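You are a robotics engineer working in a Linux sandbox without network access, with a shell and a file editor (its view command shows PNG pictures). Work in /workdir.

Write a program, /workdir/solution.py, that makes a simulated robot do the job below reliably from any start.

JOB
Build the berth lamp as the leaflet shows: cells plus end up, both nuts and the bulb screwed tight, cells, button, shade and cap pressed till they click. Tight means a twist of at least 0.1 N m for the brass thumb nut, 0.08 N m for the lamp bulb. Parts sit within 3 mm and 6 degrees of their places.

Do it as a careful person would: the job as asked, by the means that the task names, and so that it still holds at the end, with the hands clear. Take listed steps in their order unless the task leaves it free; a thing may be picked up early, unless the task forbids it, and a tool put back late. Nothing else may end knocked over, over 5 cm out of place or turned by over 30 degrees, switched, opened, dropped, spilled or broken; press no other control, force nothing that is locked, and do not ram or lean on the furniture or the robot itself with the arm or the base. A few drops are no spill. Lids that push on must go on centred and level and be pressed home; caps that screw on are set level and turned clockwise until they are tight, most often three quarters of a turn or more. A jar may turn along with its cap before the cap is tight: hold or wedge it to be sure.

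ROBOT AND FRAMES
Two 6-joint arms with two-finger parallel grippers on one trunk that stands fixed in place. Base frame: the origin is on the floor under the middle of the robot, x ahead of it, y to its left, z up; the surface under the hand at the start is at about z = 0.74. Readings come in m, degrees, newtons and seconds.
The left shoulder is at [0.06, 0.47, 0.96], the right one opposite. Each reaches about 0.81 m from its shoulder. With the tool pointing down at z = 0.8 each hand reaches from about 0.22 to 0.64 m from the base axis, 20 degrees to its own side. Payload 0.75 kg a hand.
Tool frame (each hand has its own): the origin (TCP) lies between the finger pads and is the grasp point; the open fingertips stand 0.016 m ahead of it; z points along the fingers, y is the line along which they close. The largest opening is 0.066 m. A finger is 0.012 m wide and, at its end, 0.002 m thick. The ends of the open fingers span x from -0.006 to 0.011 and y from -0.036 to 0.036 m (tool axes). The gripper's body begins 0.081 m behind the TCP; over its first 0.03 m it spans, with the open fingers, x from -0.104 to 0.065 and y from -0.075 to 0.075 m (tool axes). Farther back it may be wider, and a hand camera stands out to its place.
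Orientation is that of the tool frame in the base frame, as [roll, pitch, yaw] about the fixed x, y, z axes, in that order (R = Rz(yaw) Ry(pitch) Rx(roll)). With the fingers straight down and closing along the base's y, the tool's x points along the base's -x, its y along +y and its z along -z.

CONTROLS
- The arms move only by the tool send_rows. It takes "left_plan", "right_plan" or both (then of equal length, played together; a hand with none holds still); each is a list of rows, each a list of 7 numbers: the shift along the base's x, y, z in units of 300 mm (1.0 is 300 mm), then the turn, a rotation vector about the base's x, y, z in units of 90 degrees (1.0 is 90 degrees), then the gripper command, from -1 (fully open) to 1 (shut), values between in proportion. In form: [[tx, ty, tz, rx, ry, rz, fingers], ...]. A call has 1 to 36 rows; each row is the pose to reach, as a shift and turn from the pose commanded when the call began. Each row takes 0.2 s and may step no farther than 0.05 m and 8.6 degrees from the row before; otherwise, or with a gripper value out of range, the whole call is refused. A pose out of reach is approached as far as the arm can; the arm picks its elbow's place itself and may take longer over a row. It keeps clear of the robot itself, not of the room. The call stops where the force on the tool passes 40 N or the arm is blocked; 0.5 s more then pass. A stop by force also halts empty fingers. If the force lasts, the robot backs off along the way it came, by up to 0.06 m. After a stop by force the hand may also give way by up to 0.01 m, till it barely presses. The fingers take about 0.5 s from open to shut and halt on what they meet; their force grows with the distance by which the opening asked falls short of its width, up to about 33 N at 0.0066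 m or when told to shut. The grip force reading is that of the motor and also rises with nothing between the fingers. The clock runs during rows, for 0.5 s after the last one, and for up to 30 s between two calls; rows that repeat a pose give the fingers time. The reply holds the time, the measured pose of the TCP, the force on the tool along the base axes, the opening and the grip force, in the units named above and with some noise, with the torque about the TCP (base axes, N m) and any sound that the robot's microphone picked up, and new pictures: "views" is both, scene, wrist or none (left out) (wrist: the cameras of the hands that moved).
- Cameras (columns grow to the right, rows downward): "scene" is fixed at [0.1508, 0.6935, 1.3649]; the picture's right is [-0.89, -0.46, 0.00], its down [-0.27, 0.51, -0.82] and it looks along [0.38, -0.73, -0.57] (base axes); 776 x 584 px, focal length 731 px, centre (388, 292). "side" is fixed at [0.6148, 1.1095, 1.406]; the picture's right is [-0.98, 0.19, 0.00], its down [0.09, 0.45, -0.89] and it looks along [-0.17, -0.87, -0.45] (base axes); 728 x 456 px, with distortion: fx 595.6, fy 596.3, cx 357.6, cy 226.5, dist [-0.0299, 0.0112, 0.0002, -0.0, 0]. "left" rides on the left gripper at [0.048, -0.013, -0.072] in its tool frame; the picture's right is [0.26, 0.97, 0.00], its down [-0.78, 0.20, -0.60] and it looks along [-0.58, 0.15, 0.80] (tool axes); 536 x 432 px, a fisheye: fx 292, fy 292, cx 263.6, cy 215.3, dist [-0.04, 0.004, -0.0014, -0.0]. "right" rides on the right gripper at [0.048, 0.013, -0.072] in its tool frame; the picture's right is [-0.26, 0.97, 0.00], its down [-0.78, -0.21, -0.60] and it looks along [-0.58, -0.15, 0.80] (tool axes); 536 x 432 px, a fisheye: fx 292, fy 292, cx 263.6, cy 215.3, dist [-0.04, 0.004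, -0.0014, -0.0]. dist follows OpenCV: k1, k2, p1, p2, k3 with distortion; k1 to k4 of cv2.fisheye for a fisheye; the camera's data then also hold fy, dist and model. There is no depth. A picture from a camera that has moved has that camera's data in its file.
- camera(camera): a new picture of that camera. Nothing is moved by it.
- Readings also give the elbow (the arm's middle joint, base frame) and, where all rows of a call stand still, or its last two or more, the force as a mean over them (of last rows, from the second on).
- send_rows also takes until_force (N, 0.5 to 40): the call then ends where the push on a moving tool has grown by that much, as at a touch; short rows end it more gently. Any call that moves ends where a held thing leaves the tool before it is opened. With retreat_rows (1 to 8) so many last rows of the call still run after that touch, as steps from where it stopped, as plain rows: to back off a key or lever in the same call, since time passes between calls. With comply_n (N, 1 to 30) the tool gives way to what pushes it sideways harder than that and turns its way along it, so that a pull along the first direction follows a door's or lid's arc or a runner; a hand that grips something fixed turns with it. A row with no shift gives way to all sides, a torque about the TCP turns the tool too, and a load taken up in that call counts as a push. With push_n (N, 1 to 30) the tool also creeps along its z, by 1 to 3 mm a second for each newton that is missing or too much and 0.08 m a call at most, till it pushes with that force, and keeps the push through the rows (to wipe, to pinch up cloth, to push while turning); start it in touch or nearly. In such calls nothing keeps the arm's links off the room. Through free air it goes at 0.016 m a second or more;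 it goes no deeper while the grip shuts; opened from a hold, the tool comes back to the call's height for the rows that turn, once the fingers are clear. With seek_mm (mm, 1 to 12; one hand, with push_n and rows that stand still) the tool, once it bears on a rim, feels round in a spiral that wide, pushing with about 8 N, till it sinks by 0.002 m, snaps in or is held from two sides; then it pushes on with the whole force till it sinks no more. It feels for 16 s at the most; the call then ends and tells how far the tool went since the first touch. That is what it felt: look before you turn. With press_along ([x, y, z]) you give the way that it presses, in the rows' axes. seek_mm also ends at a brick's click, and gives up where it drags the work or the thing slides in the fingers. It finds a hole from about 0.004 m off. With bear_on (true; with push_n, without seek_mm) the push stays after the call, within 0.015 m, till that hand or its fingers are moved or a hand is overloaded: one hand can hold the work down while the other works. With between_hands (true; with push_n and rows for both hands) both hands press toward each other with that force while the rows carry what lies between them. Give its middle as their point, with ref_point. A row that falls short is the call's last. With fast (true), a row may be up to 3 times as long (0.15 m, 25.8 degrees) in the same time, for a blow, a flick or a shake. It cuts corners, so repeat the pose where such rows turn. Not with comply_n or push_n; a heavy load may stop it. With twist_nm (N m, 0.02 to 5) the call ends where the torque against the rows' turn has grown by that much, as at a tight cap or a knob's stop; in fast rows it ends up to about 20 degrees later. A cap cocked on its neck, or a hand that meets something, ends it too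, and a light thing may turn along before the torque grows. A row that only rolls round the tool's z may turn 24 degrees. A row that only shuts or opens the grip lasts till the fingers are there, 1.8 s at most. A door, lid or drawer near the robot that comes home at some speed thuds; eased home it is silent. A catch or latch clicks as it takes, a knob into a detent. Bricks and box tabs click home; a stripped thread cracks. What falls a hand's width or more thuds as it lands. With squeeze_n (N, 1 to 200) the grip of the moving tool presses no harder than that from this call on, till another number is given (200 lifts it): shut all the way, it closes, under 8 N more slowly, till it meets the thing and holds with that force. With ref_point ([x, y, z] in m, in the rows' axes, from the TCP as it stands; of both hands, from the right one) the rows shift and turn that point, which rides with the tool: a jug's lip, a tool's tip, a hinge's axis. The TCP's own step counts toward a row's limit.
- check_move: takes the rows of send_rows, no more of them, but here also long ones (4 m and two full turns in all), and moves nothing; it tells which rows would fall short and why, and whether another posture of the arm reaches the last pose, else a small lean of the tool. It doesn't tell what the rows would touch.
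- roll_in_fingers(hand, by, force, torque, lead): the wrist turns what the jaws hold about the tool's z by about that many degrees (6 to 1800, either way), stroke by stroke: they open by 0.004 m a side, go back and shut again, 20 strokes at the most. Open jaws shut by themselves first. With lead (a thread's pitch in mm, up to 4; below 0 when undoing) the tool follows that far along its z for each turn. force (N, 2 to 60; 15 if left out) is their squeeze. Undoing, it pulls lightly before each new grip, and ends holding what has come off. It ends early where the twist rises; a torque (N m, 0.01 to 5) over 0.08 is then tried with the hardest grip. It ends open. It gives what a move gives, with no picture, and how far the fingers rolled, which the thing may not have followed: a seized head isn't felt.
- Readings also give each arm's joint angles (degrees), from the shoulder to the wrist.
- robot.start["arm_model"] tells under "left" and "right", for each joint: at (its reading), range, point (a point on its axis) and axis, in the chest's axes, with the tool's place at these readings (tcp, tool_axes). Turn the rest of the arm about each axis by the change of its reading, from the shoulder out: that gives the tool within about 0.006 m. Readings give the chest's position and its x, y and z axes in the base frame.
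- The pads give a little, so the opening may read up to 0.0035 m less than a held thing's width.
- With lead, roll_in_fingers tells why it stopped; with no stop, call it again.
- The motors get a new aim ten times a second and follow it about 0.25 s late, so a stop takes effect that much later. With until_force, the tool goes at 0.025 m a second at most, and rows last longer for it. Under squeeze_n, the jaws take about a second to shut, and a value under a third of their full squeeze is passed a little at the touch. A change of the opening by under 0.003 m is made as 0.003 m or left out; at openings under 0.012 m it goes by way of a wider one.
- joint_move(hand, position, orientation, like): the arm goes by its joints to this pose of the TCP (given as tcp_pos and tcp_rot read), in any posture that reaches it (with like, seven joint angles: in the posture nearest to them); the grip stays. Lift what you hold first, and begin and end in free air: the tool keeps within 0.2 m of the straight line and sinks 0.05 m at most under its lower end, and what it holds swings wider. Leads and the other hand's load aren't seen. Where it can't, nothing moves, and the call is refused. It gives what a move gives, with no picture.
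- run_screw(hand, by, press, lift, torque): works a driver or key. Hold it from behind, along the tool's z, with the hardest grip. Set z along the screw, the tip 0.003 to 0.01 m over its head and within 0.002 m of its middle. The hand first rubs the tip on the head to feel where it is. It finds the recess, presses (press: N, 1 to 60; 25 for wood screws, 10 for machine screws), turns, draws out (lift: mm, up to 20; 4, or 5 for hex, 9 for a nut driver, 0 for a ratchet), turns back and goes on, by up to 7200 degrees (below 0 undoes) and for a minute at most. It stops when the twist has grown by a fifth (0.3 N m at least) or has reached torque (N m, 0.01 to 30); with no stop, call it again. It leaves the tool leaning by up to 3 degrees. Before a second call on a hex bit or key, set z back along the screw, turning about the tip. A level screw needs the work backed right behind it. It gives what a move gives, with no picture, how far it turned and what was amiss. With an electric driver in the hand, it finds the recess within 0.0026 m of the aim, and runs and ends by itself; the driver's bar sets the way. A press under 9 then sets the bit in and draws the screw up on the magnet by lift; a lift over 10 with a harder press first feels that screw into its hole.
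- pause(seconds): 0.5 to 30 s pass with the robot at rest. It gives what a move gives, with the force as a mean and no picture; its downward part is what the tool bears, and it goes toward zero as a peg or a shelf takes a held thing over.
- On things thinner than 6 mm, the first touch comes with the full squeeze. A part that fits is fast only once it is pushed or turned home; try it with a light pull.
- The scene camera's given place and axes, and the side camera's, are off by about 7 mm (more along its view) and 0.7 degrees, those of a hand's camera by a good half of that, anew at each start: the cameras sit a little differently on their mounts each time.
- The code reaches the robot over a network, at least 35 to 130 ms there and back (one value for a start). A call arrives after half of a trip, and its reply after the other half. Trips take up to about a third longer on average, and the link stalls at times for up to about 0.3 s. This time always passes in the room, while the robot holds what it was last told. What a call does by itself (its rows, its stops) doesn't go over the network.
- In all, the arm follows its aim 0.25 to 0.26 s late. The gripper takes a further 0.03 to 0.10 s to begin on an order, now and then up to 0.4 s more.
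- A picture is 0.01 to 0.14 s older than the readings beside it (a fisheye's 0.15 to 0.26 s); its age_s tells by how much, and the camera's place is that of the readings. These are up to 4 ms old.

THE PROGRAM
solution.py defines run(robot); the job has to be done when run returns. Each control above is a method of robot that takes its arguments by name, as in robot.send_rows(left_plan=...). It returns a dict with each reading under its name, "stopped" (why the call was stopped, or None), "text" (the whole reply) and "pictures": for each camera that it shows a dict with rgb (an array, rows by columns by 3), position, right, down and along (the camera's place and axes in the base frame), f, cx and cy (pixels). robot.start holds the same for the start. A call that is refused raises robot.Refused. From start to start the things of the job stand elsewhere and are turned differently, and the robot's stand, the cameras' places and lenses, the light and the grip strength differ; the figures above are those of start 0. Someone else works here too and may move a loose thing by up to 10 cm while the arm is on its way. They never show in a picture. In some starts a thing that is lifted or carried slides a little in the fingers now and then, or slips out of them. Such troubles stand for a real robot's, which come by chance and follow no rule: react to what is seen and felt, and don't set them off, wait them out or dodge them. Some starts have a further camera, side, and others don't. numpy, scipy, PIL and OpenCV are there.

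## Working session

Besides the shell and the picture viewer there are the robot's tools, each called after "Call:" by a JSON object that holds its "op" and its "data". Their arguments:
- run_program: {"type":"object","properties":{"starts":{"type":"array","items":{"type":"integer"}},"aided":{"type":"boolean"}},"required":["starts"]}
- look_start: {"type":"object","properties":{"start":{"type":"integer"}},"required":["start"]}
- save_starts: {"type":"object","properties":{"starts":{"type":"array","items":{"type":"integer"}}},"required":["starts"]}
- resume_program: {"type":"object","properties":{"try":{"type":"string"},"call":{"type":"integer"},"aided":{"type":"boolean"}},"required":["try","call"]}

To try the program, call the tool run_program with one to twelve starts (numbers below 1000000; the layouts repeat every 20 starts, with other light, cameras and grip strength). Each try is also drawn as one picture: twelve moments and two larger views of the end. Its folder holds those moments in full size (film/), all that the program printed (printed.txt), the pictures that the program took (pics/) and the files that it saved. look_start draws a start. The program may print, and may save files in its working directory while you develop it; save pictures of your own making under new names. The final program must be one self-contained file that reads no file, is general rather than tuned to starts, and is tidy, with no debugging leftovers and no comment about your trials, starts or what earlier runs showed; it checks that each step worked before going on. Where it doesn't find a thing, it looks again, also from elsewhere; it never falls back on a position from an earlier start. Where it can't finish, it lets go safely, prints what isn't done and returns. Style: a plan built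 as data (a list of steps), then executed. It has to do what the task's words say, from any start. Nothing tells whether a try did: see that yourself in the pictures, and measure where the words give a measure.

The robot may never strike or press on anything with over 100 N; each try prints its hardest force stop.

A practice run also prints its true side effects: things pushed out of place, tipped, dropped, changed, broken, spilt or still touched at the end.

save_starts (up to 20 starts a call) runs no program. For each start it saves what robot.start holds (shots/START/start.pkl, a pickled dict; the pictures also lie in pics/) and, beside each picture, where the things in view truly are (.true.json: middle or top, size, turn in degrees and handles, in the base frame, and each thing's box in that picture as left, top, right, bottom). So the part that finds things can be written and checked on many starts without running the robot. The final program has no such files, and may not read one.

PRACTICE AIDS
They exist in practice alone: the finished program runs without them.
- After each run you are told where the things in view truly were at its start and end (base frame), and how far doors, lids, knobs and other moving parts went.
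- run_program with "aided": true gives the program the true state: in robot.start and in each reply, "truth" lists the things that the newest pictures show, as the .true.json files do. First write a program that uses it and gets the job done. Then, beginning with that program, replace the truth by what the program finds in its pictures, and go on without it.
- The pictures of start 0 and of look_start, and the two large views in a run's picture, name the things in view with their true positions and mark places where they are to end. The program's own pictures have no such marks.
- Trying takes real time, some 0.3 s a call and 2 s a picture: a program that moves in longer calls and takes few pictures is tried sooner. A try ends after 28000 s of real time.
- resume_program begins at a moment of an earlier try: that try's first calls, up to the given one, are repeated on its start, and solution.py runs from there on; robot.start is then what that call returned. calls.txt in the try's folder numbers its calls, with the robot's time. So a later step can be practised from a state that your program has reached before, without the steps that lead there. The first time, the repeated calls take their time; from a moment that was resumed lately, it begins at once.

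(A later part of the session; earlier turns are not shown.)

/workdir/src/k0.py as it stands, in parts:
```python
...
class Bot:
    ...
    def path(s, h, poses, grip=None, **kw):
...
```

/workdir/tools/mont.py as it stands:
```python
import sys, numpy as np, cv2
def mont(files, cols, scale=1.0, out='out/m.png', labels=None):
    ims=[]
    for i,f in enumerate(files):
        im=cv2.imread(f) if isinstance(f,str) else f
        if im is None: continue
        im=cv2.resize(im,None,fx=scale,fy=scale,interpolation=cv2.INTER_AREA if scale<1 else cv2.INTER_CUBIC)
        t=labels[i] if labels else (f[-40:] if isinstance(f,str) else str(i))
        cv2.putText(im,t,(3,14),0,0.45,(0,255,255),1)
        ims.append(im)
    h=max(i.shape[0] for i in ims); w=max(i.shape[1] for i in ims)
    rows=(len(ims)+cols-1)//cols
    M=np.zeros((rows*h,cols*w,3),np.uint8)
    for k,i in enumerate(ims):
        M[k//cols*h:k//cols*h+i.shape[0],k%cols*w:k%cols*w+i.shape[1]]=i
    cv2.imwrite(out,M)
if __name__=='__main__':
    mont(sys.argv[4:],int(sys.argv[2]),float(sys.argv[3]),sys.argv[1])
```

```bash
cd /workdir && cat src/c_view.py src/b_models0.py tools/dev.py
```

```text
# ---------------------------------------------------------------- pictures

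def colour_features(rgb):
    """Red and blue against green, and brightness against the board's grey, all as logarithms."""
    logs = np.log(np.maximum(rgb, 0) + 0.06)
    return np.stack([logs[..., 0] - logs[..., 1], logs[..., 2] - logs[..., 1], logs.max(-1)], -1)


def colour_odds(rgb):
    """For each white-balanced colour, how well it suits each material (0 to 1)."""
    features = colour_features(rgb).astype(np.float32)
    flat = features.reshape(-1, 3)
    odds = np.zeros((ANY + 1, len(flat)), np.float32)
    for colour, middle, spread in PALETTE:
        away = ((flat - np.float32(middle)) / np.float32(spread)) ** 2
        np.maximum(odds[colour], 1 / (1 + (away.sum(1) / 7) ** 3), out=odds[colour])
    odds[ANY] = 0.6
    return odds.reshape((ANY + 1,) + features.shape[:-1])


class View:
    """One picture with its lens and the camera's pose."""

    def __init__(self, picture, grey=None):
        self.rgb = np.asarray(picture['rgb'], np.float32)
        self.size = np.array(self.rgb.shape[1::-1])
        self.focal = np.array([picture['f'], picture.get('fy', picture['f'])])
        self.middle = np.array([picture['cx'], picture['cy']])
        self.fisheye = picture.get('model') == 'fisheye'
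        self.bend = np.asarray(picture.get('dist', [0, 0]), float)[:4 if self.fisheye else 2]
        axes = np.array([picture['right'], picture['down'], picture['along']]).T
        self.pose = pose(picture['position'], Rotation.from_matrix(axes).as_matrix())
        self.riders = []
        self.balance(np.array([1, 1.03, 1]) * (135 if self.fisheye else 112) if grey is None else grey)

    def balance(self, grey):
        self.grey = np.asarray(grey, np.float32)
        self.image = cv2.GaussianBlur(self.rgb, (0, 0), 0.6) / self.grey
        self.odds = colour_odds(self.image)

    @property
    def eye(self):
        return self.pose[:3, 3]

    def stretch(self, r):
        return 1 + sum(k * r ** (2 * i + 2) for i, k in enumerate(self.bend))

    def project(self, points):
        local = apply(inverse(self.pose), points)
        off = np.hypot(local[..., 0], local[..., 1]) + 1e-12
        angle = np.minimum(np.arctan2(off, local[..., 2]), 1.4 if self.fisheye else 1.0)
        r = angle if self.fisheye else np.tan(angle)
        return local[..., :2] * (r * self.stretch(r) / off)[..., None] * self.focal + self.middle

    def rays(self, pixels):
        flat = (np.asarray(pixels, float) - self.middle) / self.focal
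        r = seen = np.linalg.norm(flat, axis=-1, keepdims=True) + 1e-12
        for _ in range(6):
            r = seen / self.stretch(r)
        angle = r if self.fisheye else np.arctan(r)
        return np.concatenate([flat / seen * np.sin(angle), np.cos(angle)], -1) @ self.pose[:3, :3].T

    def on_level(self, pixels, z):
        """Where the rays of these pixels pass the height z."""
        rays = self.rays(pixels)
        return self.eye + rays * ((z - self.eye[2]) / np.minimum(rays[..., 2:], -1e-3))

    def shows(self, pixels, margin=3):
        inside = ((pixels >= margin) & (pixels <= self.size - 1 - margin)).all(-1)
        if self.fisheye:
            inside &= np.linalg.norm(pixels - self.middle, axis=-1) < 1.05 * self.focal[0] - margin
        return inside

    def suits(self, pixels, colours):
        """How well the picture suits these materials at these pixels."""
        x, y = (np.clip(np.rint(pixels[..., k]), 0, self.size[k] - 1).astype(int) for k in (0, 1))
        return self.odds[colours, y, x]

    def cast(self, bodies, pixels):
        riders = [Body(rider.solids, self.pose @ rider.pose) for rider in self.riders]
        return cast(list(bodies) + riders, self.eye, self.rays(pixels))


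class Outline:
    """The edges of some bodies that a view should show, and the materials on their two sides."""

    SIDE = 1.3

    def __init__(self, view, bodies, others=(), spacing=6.0):
        self.view, self.bodies = view, bodies
        found = []
        for number, body in enumerate(bodies):
            eye = apply(inverse(body.pose), view.eye)
            nearest = max(min(norm(s.centre - eye) for s in body.solids), 0.05)
            p, t, keep, solid = solid_edges(body.solids, eye, max(spacing * nearest / view.focal[0], 1.2 * MM))
            found.append((apply(body.pose, p[keep]), t[keep] @ body.pose[:3, :3].T, np.full(keep.sum(), number),
                          solid[keep], np.flatnonzero(keep)))
        points, tangents, owner, solid, source = (np.concatenate(column) for column in zip(*found))
        pixels = view.project(points)
        along = view.project(points + 1e-4 * tangents) - pixels
        keep = view.shows(pixels, 4)
        points, pixels, owner, solid, source = points[keep], pixels[keep], owner[keep], solid[keep], source[keep]
        normals = unit(along[keep]) @ np.array([[0, 1], [-1, 0]])
        distance = np.linalg.norm(points - view.eye, axis=1)
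        sides = np.concatenate([pixels - self.SIDE * normals, pixels + self.SIDE * normals])
        depth, colour, upward, met, which = (a.reshape(2, -1) for a in view.cast([*bodies, *others], sides))
        behind = depth > distance - 1.5 * MM - 4 * distance / view.focal[0]
        own = (which == solid) & (met == owner)
        seen = own.any(0) & (own | behind).all(0) & behind.any(0)
        rise = np.where(colour[0] == colour[1], np.round(upward[1] - upward[0]), 0)
        keep = seen & ((colour[0] != colour[1]) | (rise != 0))
        self.owner, self.source, self.normals = owner[keep], source[keep], normals[keep]
        self.colours, self.rise = colour[:, keep], np.sign(rise[keep])
        self.local = points[keep]
        for number, body in enumerate(bodies):
            self.local[self.owner == number] = apply(inverse(body.pose), self.local[self.owner == number])

    def keep(self, index):
        self.owner, self.normals, self.rise = self.owner[index], self.normals[index], self.rise[index]
        self.local, self.colours = self.local[index], self.colours[:, index]

    def points(self):
        poses = np.array([body.pose for body in self.bodies])[self.owner]
        return np.einsum('nij,nj->ni', poses[:, :3, :3], self.local) + poses[:, :3, 3]

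    def linearise(self, movers):
        """The edge pixels, and how they move (x, y by 6 numbers a mover) as the movers are nudged."""
        points = self.points()
        pixels = self.view.project(points)
        slope = np.stack([self.view.project(points + 1e-5 * axis) - pixels for axis in np.eye(3)], -1) / 1e-5
        rates = np.zeros((len(points), 2, 6 * len(movers)))
        for k, mover in enumerate(movers):
            share = -np.ones(len(points)) if mover is self.view else np.array(
                [body is mover for body in self.bodies], float)[self.owner]
            lever = (points - mover.pose[:3, 3])[:, None]
            rates[:, :, 6 * k:6 * k + 6] = share[:, None, None] * np.concatenate([slope, np.cross(lever, slope)], -1)
        return pixels, rates

    def agreement(self, pixels, side):
        """How well the materials beside these pixels suit the edges."""
        before = self.view.suits(pixels - side * self.normals, self.colours[0])
        return before * self.view.suits(pixels + side * self.normals, self.colours[1])

    def search(self, pixels, reach):
        """Looks across each edge for the step between its materials: its offset and a trust in it."""
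        steps = np.arange(-reach - 2, reach + 2.01, 0.5)
        line = (pixels + steps[:, None, None] * self.normals).astype(np.float32)
        rgb = cv2.remap(self.view.image, line[..., 0], line[..., 1], cv2.INTER_LINEAR, borderMode=cv2.BORDER_REPLICATE)
        change = rgb[5:-3] - rgb[3:-5]
        slope = np.linalg.norm(change, axis=-1)
        contrast = slope / (0.15 + rgb[4:-4].max(-1))
        suits = self.view.suits(line[:-8], self.colours[0]) * self.view.suits(line[8:], self.colours[1])
        suits = suits * (change.sum(-1) * self.rise >= 0)
        peak = (slope >= np.roll(slope, 1, 0)) & (slope >= np.roll(slope, -1, 0))
        peak[[0, -1]] = False
        trust = peak * suits * contrast ** 2 / (contrast ** 2 + 0.06 ** 2)
        best = (trust * np.sqrt(contrast) / (1 + (steps[4:-4, None] / reach) ** 2)).argmax(0)
        best, column = np.clip(best, 1, len(slope) - 2), np.arange(len(pixels))
        a, b, c = (slope[best + k, column] for k in (-1, 0, 1))
        fine = np.clip(0.5 * (a - c) / np.minimum(a - 2 * b + c, -1e-6), -0.5, 0.5)
        return steps[4:-4][best] + 0.5 * fine, trust[best, column]


class Fit:
    """Nudges cameras and bodies till the bodies' edges lie on the pictures' edges.

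    free maps each view or body that may move to the covariance of its pose.
    """

    EDGE_NOISE = 1.2

    def __init__(self, views, bodies, free, others=(), spacing=6.0):
        self.views, self.bodies, self.others, self.spacing = views, bodies, others, spacing
        self.movers = list(free)
        self.first = [mover.pose.copy() for mover in self.movers]
        self.prior = np.zeros((6 * len(free),) * 2)
        for k, covariance in enumerate(free.values()):
            self.prior[6 * k:6 * k + 6, 6 * k:6 * k + 6] = covariance + 1e-12 * np.eye(6)
        self.evidence = np.zeros_like(self.prior)
        self.hits, self.edges = np.zeros(len(bodies)), np.zeros(len(bodies))

    def outlines(self):
        outlines = [Outline(view, self.bodies, self.others, self.spacing) for view in self.views]
        return [outline for outline in outlines if len(outline.owner)]

    def offset(self):
        return np.concatenate([difference(m.pose, T) for m, T in zip(self.movers, self.first)])

    def nudge(self, step):
        for k, mover in enumerate(self.movers):
            mover.pose = nudged(mover.pose, step[6 * k:6 * k + 6])

    def roughly(self, draws=700, rounds=5):
        """Draws poses from the prior, and again around the best ones, by the materials alone."""
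        random = np.random.default_rng(1)
        samples = []
        for outline in self.outlines():
            outline.keep(random.permutation(np.flatnonzero(outline.rise == 0))[:250])
            samples.append((outline, *outline.linearise(self.movers)))
        if not sum(len(pixels) for _, pixels, _ in samples):
            return self
        root = np.linalg.cholesky(self.prior)
        elite = np.zeros((1, len(root)))
        for k in range(rounds):
            width = 1.2 * 0.5 ** k
            trials = elite[random.integers(len(elite), size=draws)] + width * random.normal(size=(draws, len(root)))
            trials = np.vstack([elite, trials])
            score = -0.3 * (trials ** 2).sum(1)
            for outline, pixels, rates in samples:
                moved = pixels + np.einsum('nij,mj->mni', rates @ root, trials, optimize=True)
                score += sum(outline.agreement(moved, side).sum(1) for side in (2, 2 + 8 * width / 1.2))
            elite = trials[np.argsort(-score)[:12]]
        self.nudge(root @ elite[0])
        return self

    def finely(self, reaches=(8, 5, 3, 2)):
        for k, reach in enumerate(reaches):
            if k % 2 == 0 or k == len(reaches) - 1:
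                outlines = self.outlines()
            found = []
            for outline in outlines:
                pixels, rates = outline.linearise(self.movers)
                found.append((np.einsum('ni,nij->nj', outline.normals, rates), *outline.search(pixels, reach),
                              outline.owner))
            if not found:
                return self
            rows, offsets, trust, owner = map(np.concatenate, zip(*found))
            step, information = np.zeros(len(self.prior)), np.linalg.inv(self.prior)
            for scale in np.geomspace(reach, max(0.22 * reach, 0.5), 6):
                weight = trust / (1 + ((offsets - rows @ step) / scale) ** 2) ** 2
                self.evidence = (rows.T * weight) @ rows / self.EDGE_NOISE ** 2
                pull = (rows.T * weight) @ offsets / self.EDGE_NOISE ** 2 - information @ self.offset()
                step = np.linalg.solve(self.evidence + information, pull)
            self.nudge(step)
        good = (trust > 0.25) & (np.abs(offsets - rows @ step) < 1.0)
        self.hits = np.bincount(owner, good, len(self.bodies))
        self.edges = np.bincount(owner, minlength=len(self.bodies))
        return self

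    @property
    def share(self):
        """The share of the edges that the pictures confirm."""
        return self.hits.sum() / max(self.edges.sum(), 10)

    def covariance(self, mover):
        k = 6 * self.movers.index(mover)
        return np.linalg.inv(self.evidence + np.linalg.inv(self.prior))[k:k + 6, k:k + 6]


def spread(shift, angle):
    """A pose's covariance from its scatter in mm and degrees (one number or one an axis)."""
    return np.diag(np.r_[np.ones(3) * shift * MM, np.ones(3) * angle * DEG] ** 2)
PALETTE = [(GREY, (0, 0, -0.1), (0.035, 0.045, 0.22)), (MAT, (-0.27, -0.28, -0.3), (0.05, 0.05, 0.3)),
           (WOOD, (0.36, -0.58, -0.1), (0.1, 0.15, 0.45)), (BLUE, (-0.62, 0.55, -0.1), (0.16, 0.13, 0.4)),
           (GREEN, (-0.95, -0.6, -0.3), (0.3, 0.16, 0.4)), (WHITE, (0.03, -0.08, 0.3), (0.04, 0.06, 0.22)),
           (CREAM, (0.06, -0.22, 0.3), (0.04, 0.07, 0.22)), (BRASS, (0.28, -0.95, -0.1), (0.14, 0.3, 0.5)),
           (DARK, (0, 0, -1.5), (0.15, 0.2, 0.33)), (STEEL, (0, 0, -0.1), (0.08, 0.1, 0.5))]
D0 = dict(bx=125, by=300, ix=120, iy=295, rx=-80, ry=160, rl=108, rw=28, rh=14, rp=36, rr=8, gx=-80, gy=-140, gr=14, gi=7.5, gh=12,
  R=62, h1=14, Ro=60.5, Ri=57, h2=20, hf=16, tx=92, tw=35, th=15, px=77, pr=3, ph=26, hl=76, hw=22, hh=24, wp=27, wr=7.4, py=38, por=4.2, poh=59, sr=2.2, sh=73,
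  a1=48, b1=12, a2=12, b2=38, pt=2, hy=38, hr=3, so=10.5, si=7, st=17)
def models(d):
    globals().update({'_'+k: v for k, v in d.items()})
    board=[block(2*_bx,2*_by,-12,-0.4,WOOD), block(2*_ix,2*_iy,-1,0,GREY),
       block(_rw,_rl,0,_rh,WOOD,(_rx,_ry),[rod(_rr,3,_rh,WOOD,(_rx,_ry+k*_rp)) for k in (-1,0,1)]),
       rod(_gr,0,_gh,WOOD,(_gx,_gy),[rod(_gi,1,_gh,WOOD,(_gx,_gy))])]
    foot=[rod(_R,0,_h1,BLUE), rod(_Ro,_h1,_h2,BLUE,bores=[rod(_Ri,_hf,_h2+0.0,BLUE)]), rod(_Ri+0.01,_hf-1,_hf+0.01,BLUE),
       block(_tx-55,_tw,0,_th,BLUE,(-(_tx+55)/2,0)), rod(_pr,_th,_ph,STEEL,(-_px,0)),
       block(_hl,_hw,_hf,_hh,DARK,bores=[rod(_wr,_hf+.1,_hh,DARK,(k*_wp,0)) for k in (-1,0,1)])]
    for k in (-1,1): foot+=[rod(_por,_hf,_poh,BRASS,(0,k*_py)), rod(_sr,_poh,_sh,BRASS,(0,k*_py))]
    oc=[(sx*x,sy*y) for sx in (-1,1) for sy in (-1,1) for x,y in ((_b1,_a1),(_b2,_a2))]
    plate=[prism(oc,0,_pt,GREEN,[rod(_hr,0,_pt,DARK,(0,k*_hy)) for k in (-1,1)]), rod(_so,_pt,_st,WHITE,bores=[rod(_si,_pt+1,_st,DARK)])]
    return board,foot,plate
TABLE=[block(900,1500,-20,-12,MAT)]
import sys, pickle, json, os
sys.path.insert(0,'/workdir/tools')
import numpy as np, cv2
from mont import mont
np.set_printoptions(precision=3,suppress=True,linewidth=200)
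def load_log(run):
    L=pickle.load(open(run+'/log.pkl','rb'))
    for e in L:
        for p in e['pictures'].values(): p['rgb']=cv2.imdecode(p['rgb'],1)[:,:,::-1]
    return L
def bgr(v): return np.ascontiguousarray(v.rgb[:,:,::-1]).astype(np.uint8)
def dots(im,uv,col,z=1,r=1):
    for u in uv:
        if np.isfinite(u).all() and abs(u).max()<5000: cv2.circle(im,(int(((u[0]+.5)*z-.5)*16),int(((u[1]+.5)*z-.5)*16)),int(r*16),col,-1,cv2.LINE_AA,4)
def start(s): return pickle.load(open(f'/workdir/shots/{s}/start.pkl','rb'))
def truth(s):
    T={}
    for c in ['scene','left','right','side']:
        f=f'/workdir/shots/{s}/pics/000_{c}.true.json'
        if os.path.exists(f):
            for t in json.load(open(f))['things']:
                if 'yaw' in t: T[(t['name'],tuple(t['centre']))]=t
    return list(T.values())
```

View /workdir/start0/pics/000_scene.png

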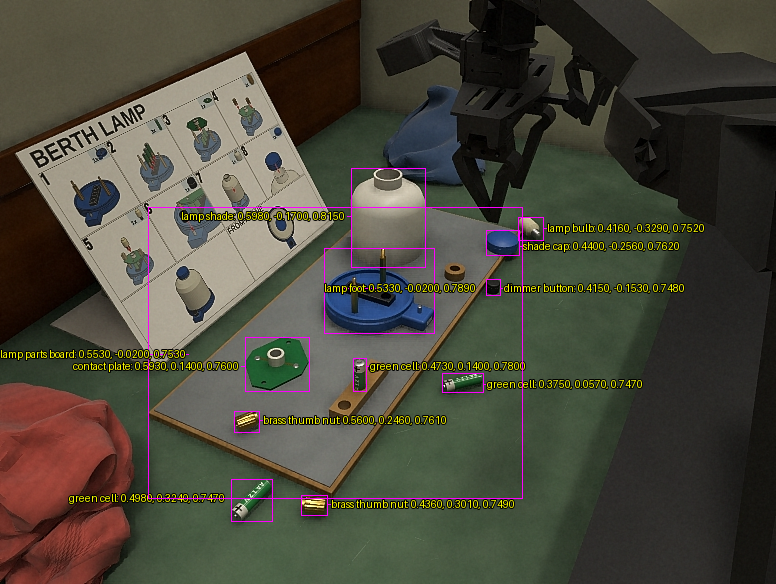

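View /workdir/out/leaf.png

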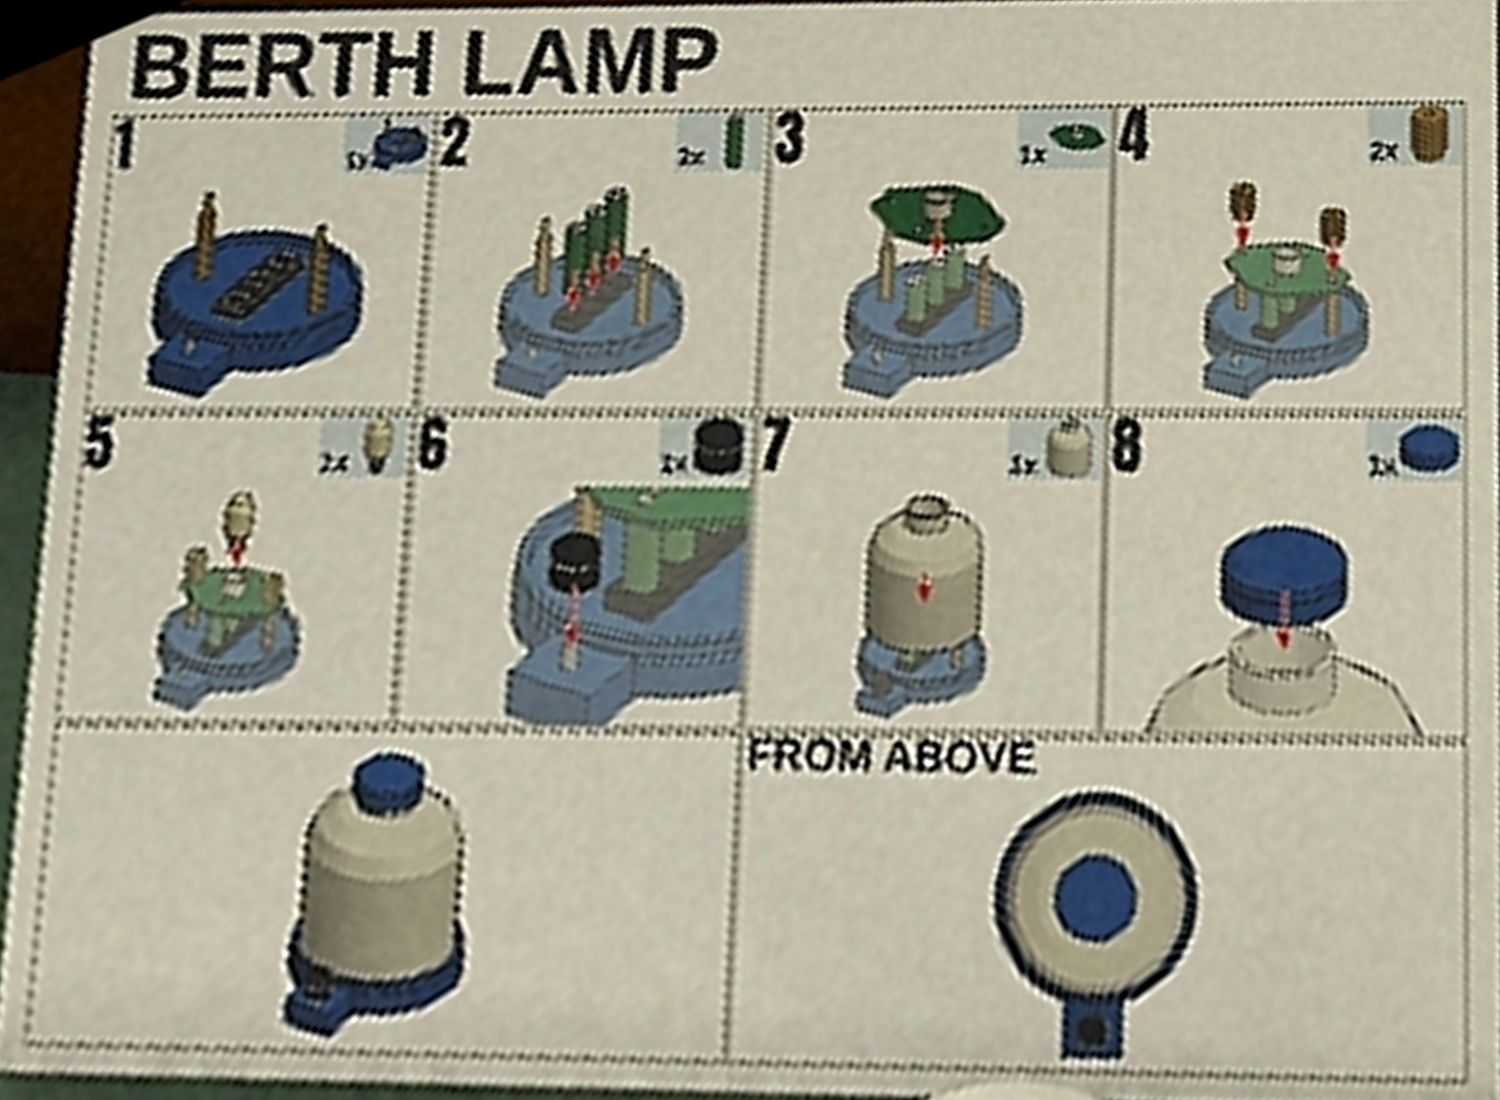

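```bash
cd /workdir && cat tools/an4.py tools/an5.py tools/bundle.py tools/mont.py tools/crop.py tools/an6.py; ls exp; cat exp/e3.py; python -c "
import json
d=json.load(open('shots/0/pics/000_scene.true.json'))
for t in d['things']: print(t)
print([k for k in d if k!='things'])
"
```

```text
import sys,time; sys.path.insert(0,'/workdir/tools')
from dev import *
for f in ('src/a_geom','src/b_models0','src/c_view','tools/bundle'): exec(open(f'/workdir/{f}.py').read())
L=load_log('runs/004_start1'); d,V=pickle.load(open('out/b4.pkl','rb'))
d.update(R=62,R0=60,hc=2,h1=17, cr=7.1,cw=38,cl=49,nr=2.7,nl=50.5, kr=6.5,kh=4,kR=9,kH=24,kc=0.7, ur=6.5,uh=16,u1=8,u2=22,uR=12.5,u3=48,u4=7,uH=55, tr=10,tH=16,tc=1, pR=25,p1=14,p2=15,p3=19,pH=21,
   S=56,s1=80,s2r=52,s2=95,s3r=40,s3=106,s4r=20,s4=112,sn=20,sni=17,sH=126)
def build(d):
    B,F,P=models(d)
    F[0]=Lathe([(_R0,0),(_R,_hc),(_R,_h1-1),(_Ro,_h1+.5)],BLUE)
    cell=[rod(_cr,0,_cw,GREEN),rod(_cr,_cw,_cl,WHITE),rod(_nr,_cl,_nl,STEEL)]
    nut=[rod(_kr,0,_kh,BRASS),Lathe([(_kR-_kc,_kh),(_kR,_kh+_kc),(_kR,_kH-_kc),(_kR-_kc,_kH)],BRASS)]
    bulb=[rod(_ur,0,_uh,STEEL),Lathe([(_u1,_uh),(_uR,_u2),(_uR,_u3),(_u4,_uH)],CREAM)]
    button=[Lathe([(_tr,0),(_tr,_tH-_tc),(_tr-_tc,_tH)],DARK)]
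    cap=[Lathe([(_pR,0),(_pR,_p1),(_p2,_p3),(1,_pH)],BLUE)]
    shade=[Lathe([(_S,0),(_S,_s1),(_s2r,_s2),(_s3r,_s3),(_s4r,_s4)],WHITE),rod(_sn,_s4,_sH,WHITE,bores=[rod(_sni,_s4+1,_sH,STEEL)])]
    return B,F,P,cell,nut,bulb,button,cap,shade
S=build(d)
board=Body(S[0],pose([0.553,0.03,0.752])); table=Body(TABLE,board.pose); foot=Body(S[1],pose([0.548,0.03,0.752])); plate=Body(S[2],pose([0.593,0.19,0.752],turn(EZ*12*DEG)))
views={}
for i,c,T in V:
    v=View(L[i]['pictures'][c]); v.pose=T; views[i,c]=v
def lying(c,az,l): a=heading(az); return pose(np.array(c)-a*l/2,turn_onto(EZ,a))
parts=[]
for k,c,l,vs in [(3,[0.526,0.288,0.759],.0505,[(31,'left'),(33,'left')]),(4,[0.455,0.366,0.749],.024,[(35,'left'),(37,'left'),(39,'left')]),(5,[0.45,-0.226,0.7645],.055,[(46,'right'),(48,'right')])]:
    best=None
    for az in np.arange(0,360,20)*DEG:
        b=Body(S[k],lying(c,az,l)); f=Fit([views[x] for x in vs],[b],{b:spread([3,3,.3],[2,2,8])},[board,table]).roughly(200,3).finely((6,4,3))
        if best is None or f.hits.sum()>best[0]: best=(f.hits.sum(),b,f.share,az)
    print(k,best[0],best[2],best[1].pose[:3,2:].T); parts.append((best[1],k))
for k,c in [(3,[0.473,0.19,0.755]),(6,[0.394,-0.165,0.740]),(7,[0.463,-0.302,0.74]),(8,[0.598,-0.12,0.752])]: parts.append((Body(S[k],pose(c)),k))
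items=[]
for (i,c),v in views.items():
    mv={v:spread(3,1)}
    for n,(b,k) in enumerate(parts): mv[b]=spread([1.5,1.5,.5],[3,3,3]) if n<3 else spread([.7,.7,.05],.05)
    items.append((v,[(board,0),(foot,1),(plate,2)]+parts,[table],mv))
keys=[k for k in d if k not in D0 or k in ('R','h1','gy','gh','gr','poh','sh','ph','pr')]
bundle(items,build,d,keys,(6,6,5,4,4,3,3,2,2))
for b,k in parts: print(k,b.pose[:3,2:].T)
pickle.dump((d,[(i,c,v.pose) for (i,c),v in views.items()]),open('out/b5.pkl','wb'))
ims=[]
for key,box in [((31,'left'),(160,40,160,120)),((37,'left'),(160,20,160,120)),((48,'right'),(200,60,160,120)),((50,'right'),(200,40,160,120)),((54,'right'),(200,60,160,120)),((23,'left'),(170,80,160,120)),((56,'right'),(140,170,330,250)),((58,'right'),(140,0,330,250)),((0,'scene'),(340,80,160,120))]:
    v=views[key]; z=640/box[2]; o=Outline(v,[board,foot,plate]+[b for b,k in parts],[table],4); im=cv2.resize(bgr(v)[box[1]:box[1]+box[3],box[0]:box[0]+box[2]],None,fx=z,fy=z,interpolation=cv2.INTER_CUBIC); dots(im,v.project(o.points())-box[:2],(0,0,255),z,1); ims.append(im)
mont(ims,3,1,'out/m.png')
import sys,time; sys.path.insert(0,'/workdir/tools')
from dev import *
for f in ('src/a_geom','src/b_models0','src/c_view','tools/bundle'): exec(open(f'/workdir/{f}.py').read())
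def finger(d,s):
    return [Hull([(x,s*y,z) for x,y,z in [(d['xa'],d['y0'],d['zt']),(d['xb'],d['y0'],d['zt']),(d['xa'],d['t'],d['zt']),(d['xb'],d['t'],d['zt']),(d['xf'],d['y1'],-24),(d['xn'],d['y1'],-24),(d['xf'],d['yn']*.9,-24),(d['xn'],d['yn'],-24)]],DARK)]
def back(s):
    return [Hull([(x,s*y,z) for x,y,z in [(-8,0,-23),(22,0,-23),(-8,17,-23),(22,20,-23),(36,0,-38),(36,28,-38),(38,0,-75),(38,30,-75),(-14,0,-75),(-14,30,-75)]],ANY)]
build=lambda d:(finger(d,1),finger(d,-1))
d=dict(xa=-6,xb=6,zt=16,t=2,y0=0,y1=0,xf=-7,xn=19,yn=18)
def mount(side):
    s=1 if side=='left' else -1
    al=unit([-0.5765,0.1528*s,0.8027]); r=unit([0.2562*s,0.9666,0]); dn=np.cross(al,r)
    return pose([0.0482,-0.0128*s,-0.072],np.array([r,dn,al]).T)
class Cam: pass
items=[]; names=[]
def add(p,side,gap,T=None):
    v=View(p); v.pose=mount(side) if T is None else T
    bs=[(Body(build(d)[0],pose([0,gap/2,0])),0),(Body(build(d)[1],pose([0,-gap/2,0])),1)]
    oth=[Body(back(1),bs[0][0].pose),Body(back(-1),bs[1][0].pose)]
    return v,bs,oth
for s in range(0,20):
    st=start(s)
    for side in ('left','right'):
        v,bs,oth=add(st['pictures'][side],side,0.066)
        f=Fit([v],[b for b,_ in bs],{v:spread(2.5,.4)},oth).roughly().finely()
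        items.append((v,bs,oth,{v:spread(2.5,.4)})); names.append((s,side))
for n,gap in ((7,.05),(9,.0329),(10,.016)):
    p=json.load(open(f'runs/003_start1/pics/{n:03d}_left.json')); p['rgb']=cv2.imread(f'runs/003_start1/pics/{n:03d}_left.png')[:,:,::-1]
    v,bs,oth=add(p,'left',gap,items[2][0].pose.copy()); items.append((v,bs,oth,{v:spread(2.5,.4)})); names.append((gap,'left'))
bundle(items,build,d,[k for k in d if k not in ('y0',)],(8,8,6,6,5,4,3,3,2,2))
D=[]
for n,it in zip(names,items):
    x=difference(it[0].pose,mount(n[1])); D.append(x)
    if n[0] in (0,1,2,3) or n[0]<1: print(n,x[:3]/MM,x[3:]/DEG)
D=np.array(D); print('mean',D[:40:2].mean(0)/np.r_[[MM]*3,[DEG]*3],D[1:40:2].mean(0)/np.r_[[MM]*3,[DEG]*3],'sd',D[:40].std(0)/np.r_[[MM]*3,[DEG]*3])
ims=[]
for k in (2,3,41,42):
    v,bs,oth,_=items[k]; o=Outline(v,[b for b,_ in bs],oth); im=cv2.resize((255*(bgr(v)/255)**.6).astype(np.uint8),None,fx=1.7,fy=1.7,interpolation=cv2.INTER_CUBIC); dots(im,v.project(o.points()),(0,0,255),1.7,1.2)
    o=Outline(v,oth,[b for b,_ in bs]); 
    g=np.mgrid[0:536:6,0:432:6].reshape(2,-1).T; m=v.cast(oth,g)[3]>=0; dots(im,g[m],(0,255,0),1.7,1); ims.append(im[150:])
mont(ims,2,1,'out/m.png')
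# dev: fit model dimensions together with poses
def raw_edges(view,body,solids,spacing):
    eye = apply(inverse(body.pose), view.eye)
    nearest = max(min(norm(s.centre - eye) for s in body.solids), 0.05)
    return apply(body.pose,solid_edges(solids, eye, max(spacing * nearest / view.focal[0], 1.5 * MM))[0])
def bundle(items,build,d,keys,reaches,sig=3.0,spacing=6.0,verbose=True):
    """items: (view, bodies(list of (Body,index in build output)), others, movers{obj:cov}); movers may be shared"""
    movers={}
    for it in items: movers.update(it[3])
    ml=list(movers); first=[m.pose.copy() for m in ml]; nk=len(keys); N=nk+6*len(ml); d00=dict(d)
    for reach in reaches:
        S=build(d); Sd=[build({**d,k:d[k]+1e-3}) for k in keys]
        rows=[];offs=[];tr=[]
        for v,bs,others,mv in items:
            for b,i in bs: b.solids=S[i]
            o=Outline(v,[b for b,i in bs],others,spacing)
            if not len(o.owner): continue
            px,rates=o.linearise(list(mv)); off,t=o.search(px,reach)
            r=np.zeros((len(px),N)); g=np.einsum('ni,nij->nj',o.normals,rates)
            for k,m in enumerate(mv): j=nk+6*ml.index(m); r[:,j:j+6]=g[:,6*k:6*k+6]
            for n,(b,i) in enumerate(bs):
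                sel=o.owner==n
                if not sel.any(): continue
                base=raw_edges(v,b,S[i],spacing)
                for k in range(nk):
                    if sig_of(Sd[k][i])==sig_of(S[i]): continue
                    P=raw_edges(v,b,Sd[k][i],spacing)
                    if P.shape!=base.shape or abs(P-base).max()>1e-4: continue
                    r[sel,k]=((v.project(P[o.source[sel]])-v.project(base[o.source[sel]]))*o.normals[sel]).sum(1)/1e-3
            rows.append(r);offs.append(off);tr.append(t)
        rows,offs,tr=map(np.concatenate,(rows,offs,tr))
        info=np.zeros((N,N)); info[:nk,:nk]=np.eye(nk)/sig**2
        for k,m in enumerate(ml): info[nk+6*k:nk+6*k+6,nk+6*k:nk+6*k+6]=np.linalg.inv(movers[m]+1e-12*np.eye(6))
        x0=np.r_[[d[k]-d00[k] for k in keys],np.concatenate([difference(m.pose,T) for m,T in zip(ml,first)])]
        step=np.zeros(N)
        for sc in np.geomspace(reach,max(.3*reach,.5),5):
            w=tr/(1+((offs-rows@step)/sc)**2)**2; H=(rows.T*w)@rows+info
            step=np.linalg.solve(H,(rows.T*w)@offs-info@x0)
        for k,key in enumerate(keys): d[key]+=step[k]
        for k,m in enumerate(ml): m.pose=nudged(m.pose,step[nk+6*k:nk+6*k+6])
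        res=offs-rows@step; g=tr>0.25
        if verbose: print(reach,'n',len(res),'trusted',g.mean().round(2),'mad',np.median(abs(res[g])).round(3))
    sd=np.sqrt(np.diag(np.linalg.inv(H)))[:nk]
    print(' '.join(f'{k}={d[k]:.2f}({s:.2f})' for k,s in zip(keys,sd)))
    S=build(d)
    for v,bs,others,mv in items:
        for b,i in bs: b.solids=S[i]
    return d
def sig_of(solids):
    o=[]
    for s in solids:
        o.append((s.profile.tobytes(),s.at.tobytes()) if isinstance(s,Lathe) else s.corners.tobytes()); o+=sig_of(s.bores)
    return o
import sys, numpy as np, cv2
def mont(files, cols, scale=1.0, out='out/m.png', labels=None):
    ims=[]
    for i,f in enumerate(files):
        im=cv2.imread(f) if isinstance(f,str) else f
        if im is None: continue
        im=cv2.resize(im,None,fx=scale,fy=scale,interpolation=cv2.INTER_AREA if scale<1 else cv2.INTER_CUBIC)
        t=labels[i] if labels else (f[-40:] if isinstance(f,str) else str(i))
        cv2.putText(im,t,(3,14),0,0.45,(0,255,255),1)
        ims.append(im)
    h=max(i.shape[0] for i in ims); w=max(i.shape[1] for i in ims)
    rows=(len(ims)+cols-1)//cols
    M=np.zeros((rows*h,cols*w,3),np.uint8)
    for k,i in enumerate(ims):
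        M[k//cols*h:k//cols*h+i.shape[0],k%cols*w:k%cols*w+i.shape[1]]=i
    cv2.imwrite(out,M)
if __name__=='__main__':
    mont(sys.argv[4:],int(sys.argv[2]),float(sys.argv[3]),sys.argv[1])
import sys, cv2, numpy as np
sys.path.insert(0,'/workdir/tools')
from mont import mont
# crop.py out cols zoom file:x0,y0,w,h ...
out,cols,z=sys.argv[1],int(sys.argv[2]),float(sys.argv[3]); ims=[];lab=[]
for a in sys.argv[4:]:
    f,b=a.split(':'); x,y,w,h=map(int,b.split(','))
    im=cv2.imread(f)[y:y+h,x:x+w]
    im=(255*(im/255.)**0.8).astype(np.uint8)
    ims.append(cv2.resize(im,None,fx=z,fy=z,interpolation=cv2.INTER_CUBIC)); lab.append(f.split('/')[-1]+' '+b)
mont(ims,cols,1.0,out,lab)
import sys; sys.path.insert(0,'src')
from k0 import *
np.set_printoptions(precision=2,suppress=True,linewidth=220)
def jac(h,q):
    p,R=fk(h,q); J=np.zeros((6,6))
    for j in range(6):
        d=np.zeros(6); d[j]=1e-6; p2,R2=fk(h,q+d); J[:3,j]=(p2-p)/1e-6; J[3:,j]=rv(R2@R.T)/1e-6
    return J
def qm(e,h):
    q=np.radians(np.delete(e[h+'_joint angles'],2)); p,R=fk(h,q); J=jac(h,q)
    Rr=Rot.from_euler('xyz',e[h+'_tcp_rot'],degrees=True).as_matrix()
    W=np.r_[[1/1e-4]*3,[1/8e-4]*3]; A=np.vstack([J*W[:,None],np.eye(6)/7e-4])
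    return q+np.linalg.lstsq(A,np.r_[W*np.r_[e[h+'_tcp_pos']-p,rv(Rr@R.T)],np.zeros(6)],rcond=None)[0]
if __name__=='__main__':
  for run in sys.argv[1:]:
    L=pickle.load(open(run+'/log.pkl','rb')); h='left'
    cur=None; rows=[]
    for e in L:
        if 'id' in e:
            j,a=e['id']
            if j!=cur:
                cur=j; rows.append([j,[],[]])
            q=np.degrees(qm(e,h)); qc=np.degrees(ik(h,*e['cmd'][h]))
            rows[-1][1].append(q[j]); rows[-1][2].append(qc[j]-q[j])
    for j,q,dq in rows:
        print('j',j,'q0 %.1f'%q[0]); print('  q ',np.array(q)-q[0]); print('  dq',np.array(dq))
e2.py
e3.py

def run(robot):
    b = Bot(robot)
    try:
        body(b)
    finally:
        b.save()

def body(b):
    T = {t['name']: t for t in b.r['truth']}
    fx, fy = T['lamp foot']['centre'][:2]; fx += 0.015
    b.go('right', [0.36, -0.25, 0.90], tool(0), hold=2)
    b.go('left', [0.42, 0.20, 0.90], tool(0), hold=2)
    for h in ('left', 'right'):
        for g in (-1, -0.5, 0, 0.4, 0.75, -1):
            b.go(h, b.cmd[h][0], grip=g, hold=3); b.pic(h)
    b.log[-1]['mark'] = 'id'
    h = 'left'
    for p, R in (([0.47, 0.08, 0.89], tool(-20)), ([0.40, 0.22, 0.88], tool(0, 30, 0))):
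        b.go(h, p, R, hold=2)
        q0 = ik(h, *b.cmd[h])
        amp = np.radians([1.5, 2.6, 2.6, 3, 2.5, 3])
        for j in range(6):
            for k, a in enumerate((1.0, 0.8, 0.6, 0.4, 0.2, 0, -0.2, -0.4, -0.6, -1.0, -0.8, -0.6, -0.4, -0.2, 0, 0.2, 0.4, 0.6, 1.0, 0)):
                q = q0.copy(); q[j] += a * amp[j]
                b.path(h, [fk(h, q)]); b.log[-1]['id'] = (j, a)
                if k in (0, 9, 18): b.call('pause', seconds=1.0); b.log[-1]['id'] = (j, a); b.pic(h)
    # the right camera looks at the left gripper
    b.go('left', [0.36, 0.03, 0.84], tool(0), grip=-0.3, hold=2)
    b.go('right', [0.34, -0.10, 0.86], tool(90, 45, 90), hold=2); b.pic('right')
    b.go('left', [0.36, 0.03, 0.84], tool(-90), hold=2); b.pic('right'); b.pic('scene'); b.pic('side')
    b.go('right', [0.30, -0.25, 0.95], tool(0), hold=2)
    b.go('left', [0.42, 0.1, 0.92], tool(0, 25, -42), hold=2)
    r = b.call('joint_move', hand='left', position=[0.43, 0.1, 0.92], orientation=[180, 0, 180]); b.show('left', 'jm')
    b.cmd['left'] = (np.array([0.43, 0.1, 0.92]), tool(0))
    b.call('pause', seconds=3.0); b.show('left', 'pause')
    b.go('left', [0.43, 0.1, 0.92]); b.show('left', 'same')
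{'name': 'contact plate', 'centre': [0.593, 0.14, 0.76], 'size': [0.096, 0.076, 0.017], 'yaw': -78.0, 'tilt': 0, 'foot_top_z': [0.752, 0.769], 'box': [245, 337, 309, 391]}
{'name': 'green cell', 'centre': [0.498, 0.324, 0.747], 'size': [0.014, 0.014, 0.05], 'yaw': -95.0, 'tilt': 90, 'foot_top_z': [0.74, 0.754], 'box': [231, 479, 272, 521]}
{'name': 'green cell', 'centre': [0.473, 0.14, 0.78], 'size': [0.014, 0.014, 0.05], 'yaw': -90.0, 'tilt': 0, 'foot_top_z': [0.755, 0.805], 'box': [353, 358, 366, 391]}
{'name': 'green cell', 'centre': [0.375, 0.057, 0.747], 'size': [0.014, 0.014, 0.05], 'yaw': 47.0, 'tilt': 90, 'foot_top_z': [0.74, 0.754], 'box': [442, 373, 483, 392]}
{'name': 'brass thumb nut', 'centre': [0.436, 0.301, 0.749], 'size': [0.018, 0.018, 0.024], 'yaw': 21.0, 'tilt': 90, 'foot_top_z': [0.74, 0.758], 'box': [301, 495, 327, 515]}
{'name': 'brass thumb nut', 'centre': [0.56, 0.246, 0.761], 'size': [0.018, 0.018, 0.024], 'yaw': -124.0, 'tilt': 90, 'foot_top_z': [0.752, 0.77], 'box': [234, 411, 259, 432]}
{'name': 'lamp bulb', 'centre': [0.416, -0.329, 0.752], 'size': [0.025, 0.025, 0.055], 'yaw': 140.0, 'tilt': 90, 'foot_top_z': [0.74, 0.765], 'box': [518, 217, 543, 240]}
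{'name': 'dimmer button', 'centre': [0.415, -0.153, 0.748], 'size': [0.02, 0.02, 0.016], 'yaw': 69.0, 'tilt': 0, 'foot_top_z': [0.74, 0.756], 'box': [486, 279, 500, 295]}
{'name': 'lamp shade', 'centre': [0.598, -0.17, 0.815], 'size': [0.112, 0.112, 0.126], 'yaw': -90.0, 'tilt': 0, 'foot_top_z': [0.752, 0.878], 'box': [351, 168, 425, 267]}
{'name': 'shade cap', 'centre': [0.44, -0.256, 0.762], 'size': [0.05, 0.05, 0.021], 'yaw': 103.0, 'tilt': 0, 'foot_top_z': [0.752, 0.773], 'box': [486, 230, 519, 255]}
{'name': 'lamp foot', 'centre': [0.533, -0.02, 0.789], 'size': [0.124, 0.154, 0.073], 'yaw': -90.0, 'tilt': 0, 'foot_top_z': [0.752, 0.825], 'box': [324, 248, 434, 333]}
{'name': 'lamp parts board', 'centre': [0.553, -0.02, 0.753], 'size': [0.6, 0.25, 0.026], 'yaw': -90.0, 'tilt': 0, 'foot_top_z': [0.74, 0.766], 'box': [148, 207, 522, 498]}
['time_s']
```

```bash
cd /workdir && ls runs/005_start0/pics | tail -12 && python - <<'E'
import sys; sys.path.insert(0,'tools')
from dev import *
import glob
fs=sorted(glob.glob('runs/005_start0/pics/*.png'))[-4:]
ims=[(255*(cv2.imread(f)/255.)**0.5).astype(np.uint8) for f in fs]
mont(ims,2,1.25,'out/m.png',fs)
E
```

```text
363_left.json
363_left.png
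375_left.json
375_left.png
379_right.json
379_right.png
382_right.json
382_right.png
383_scene.json
383_scene.png
384_side.json
384_side.png
```

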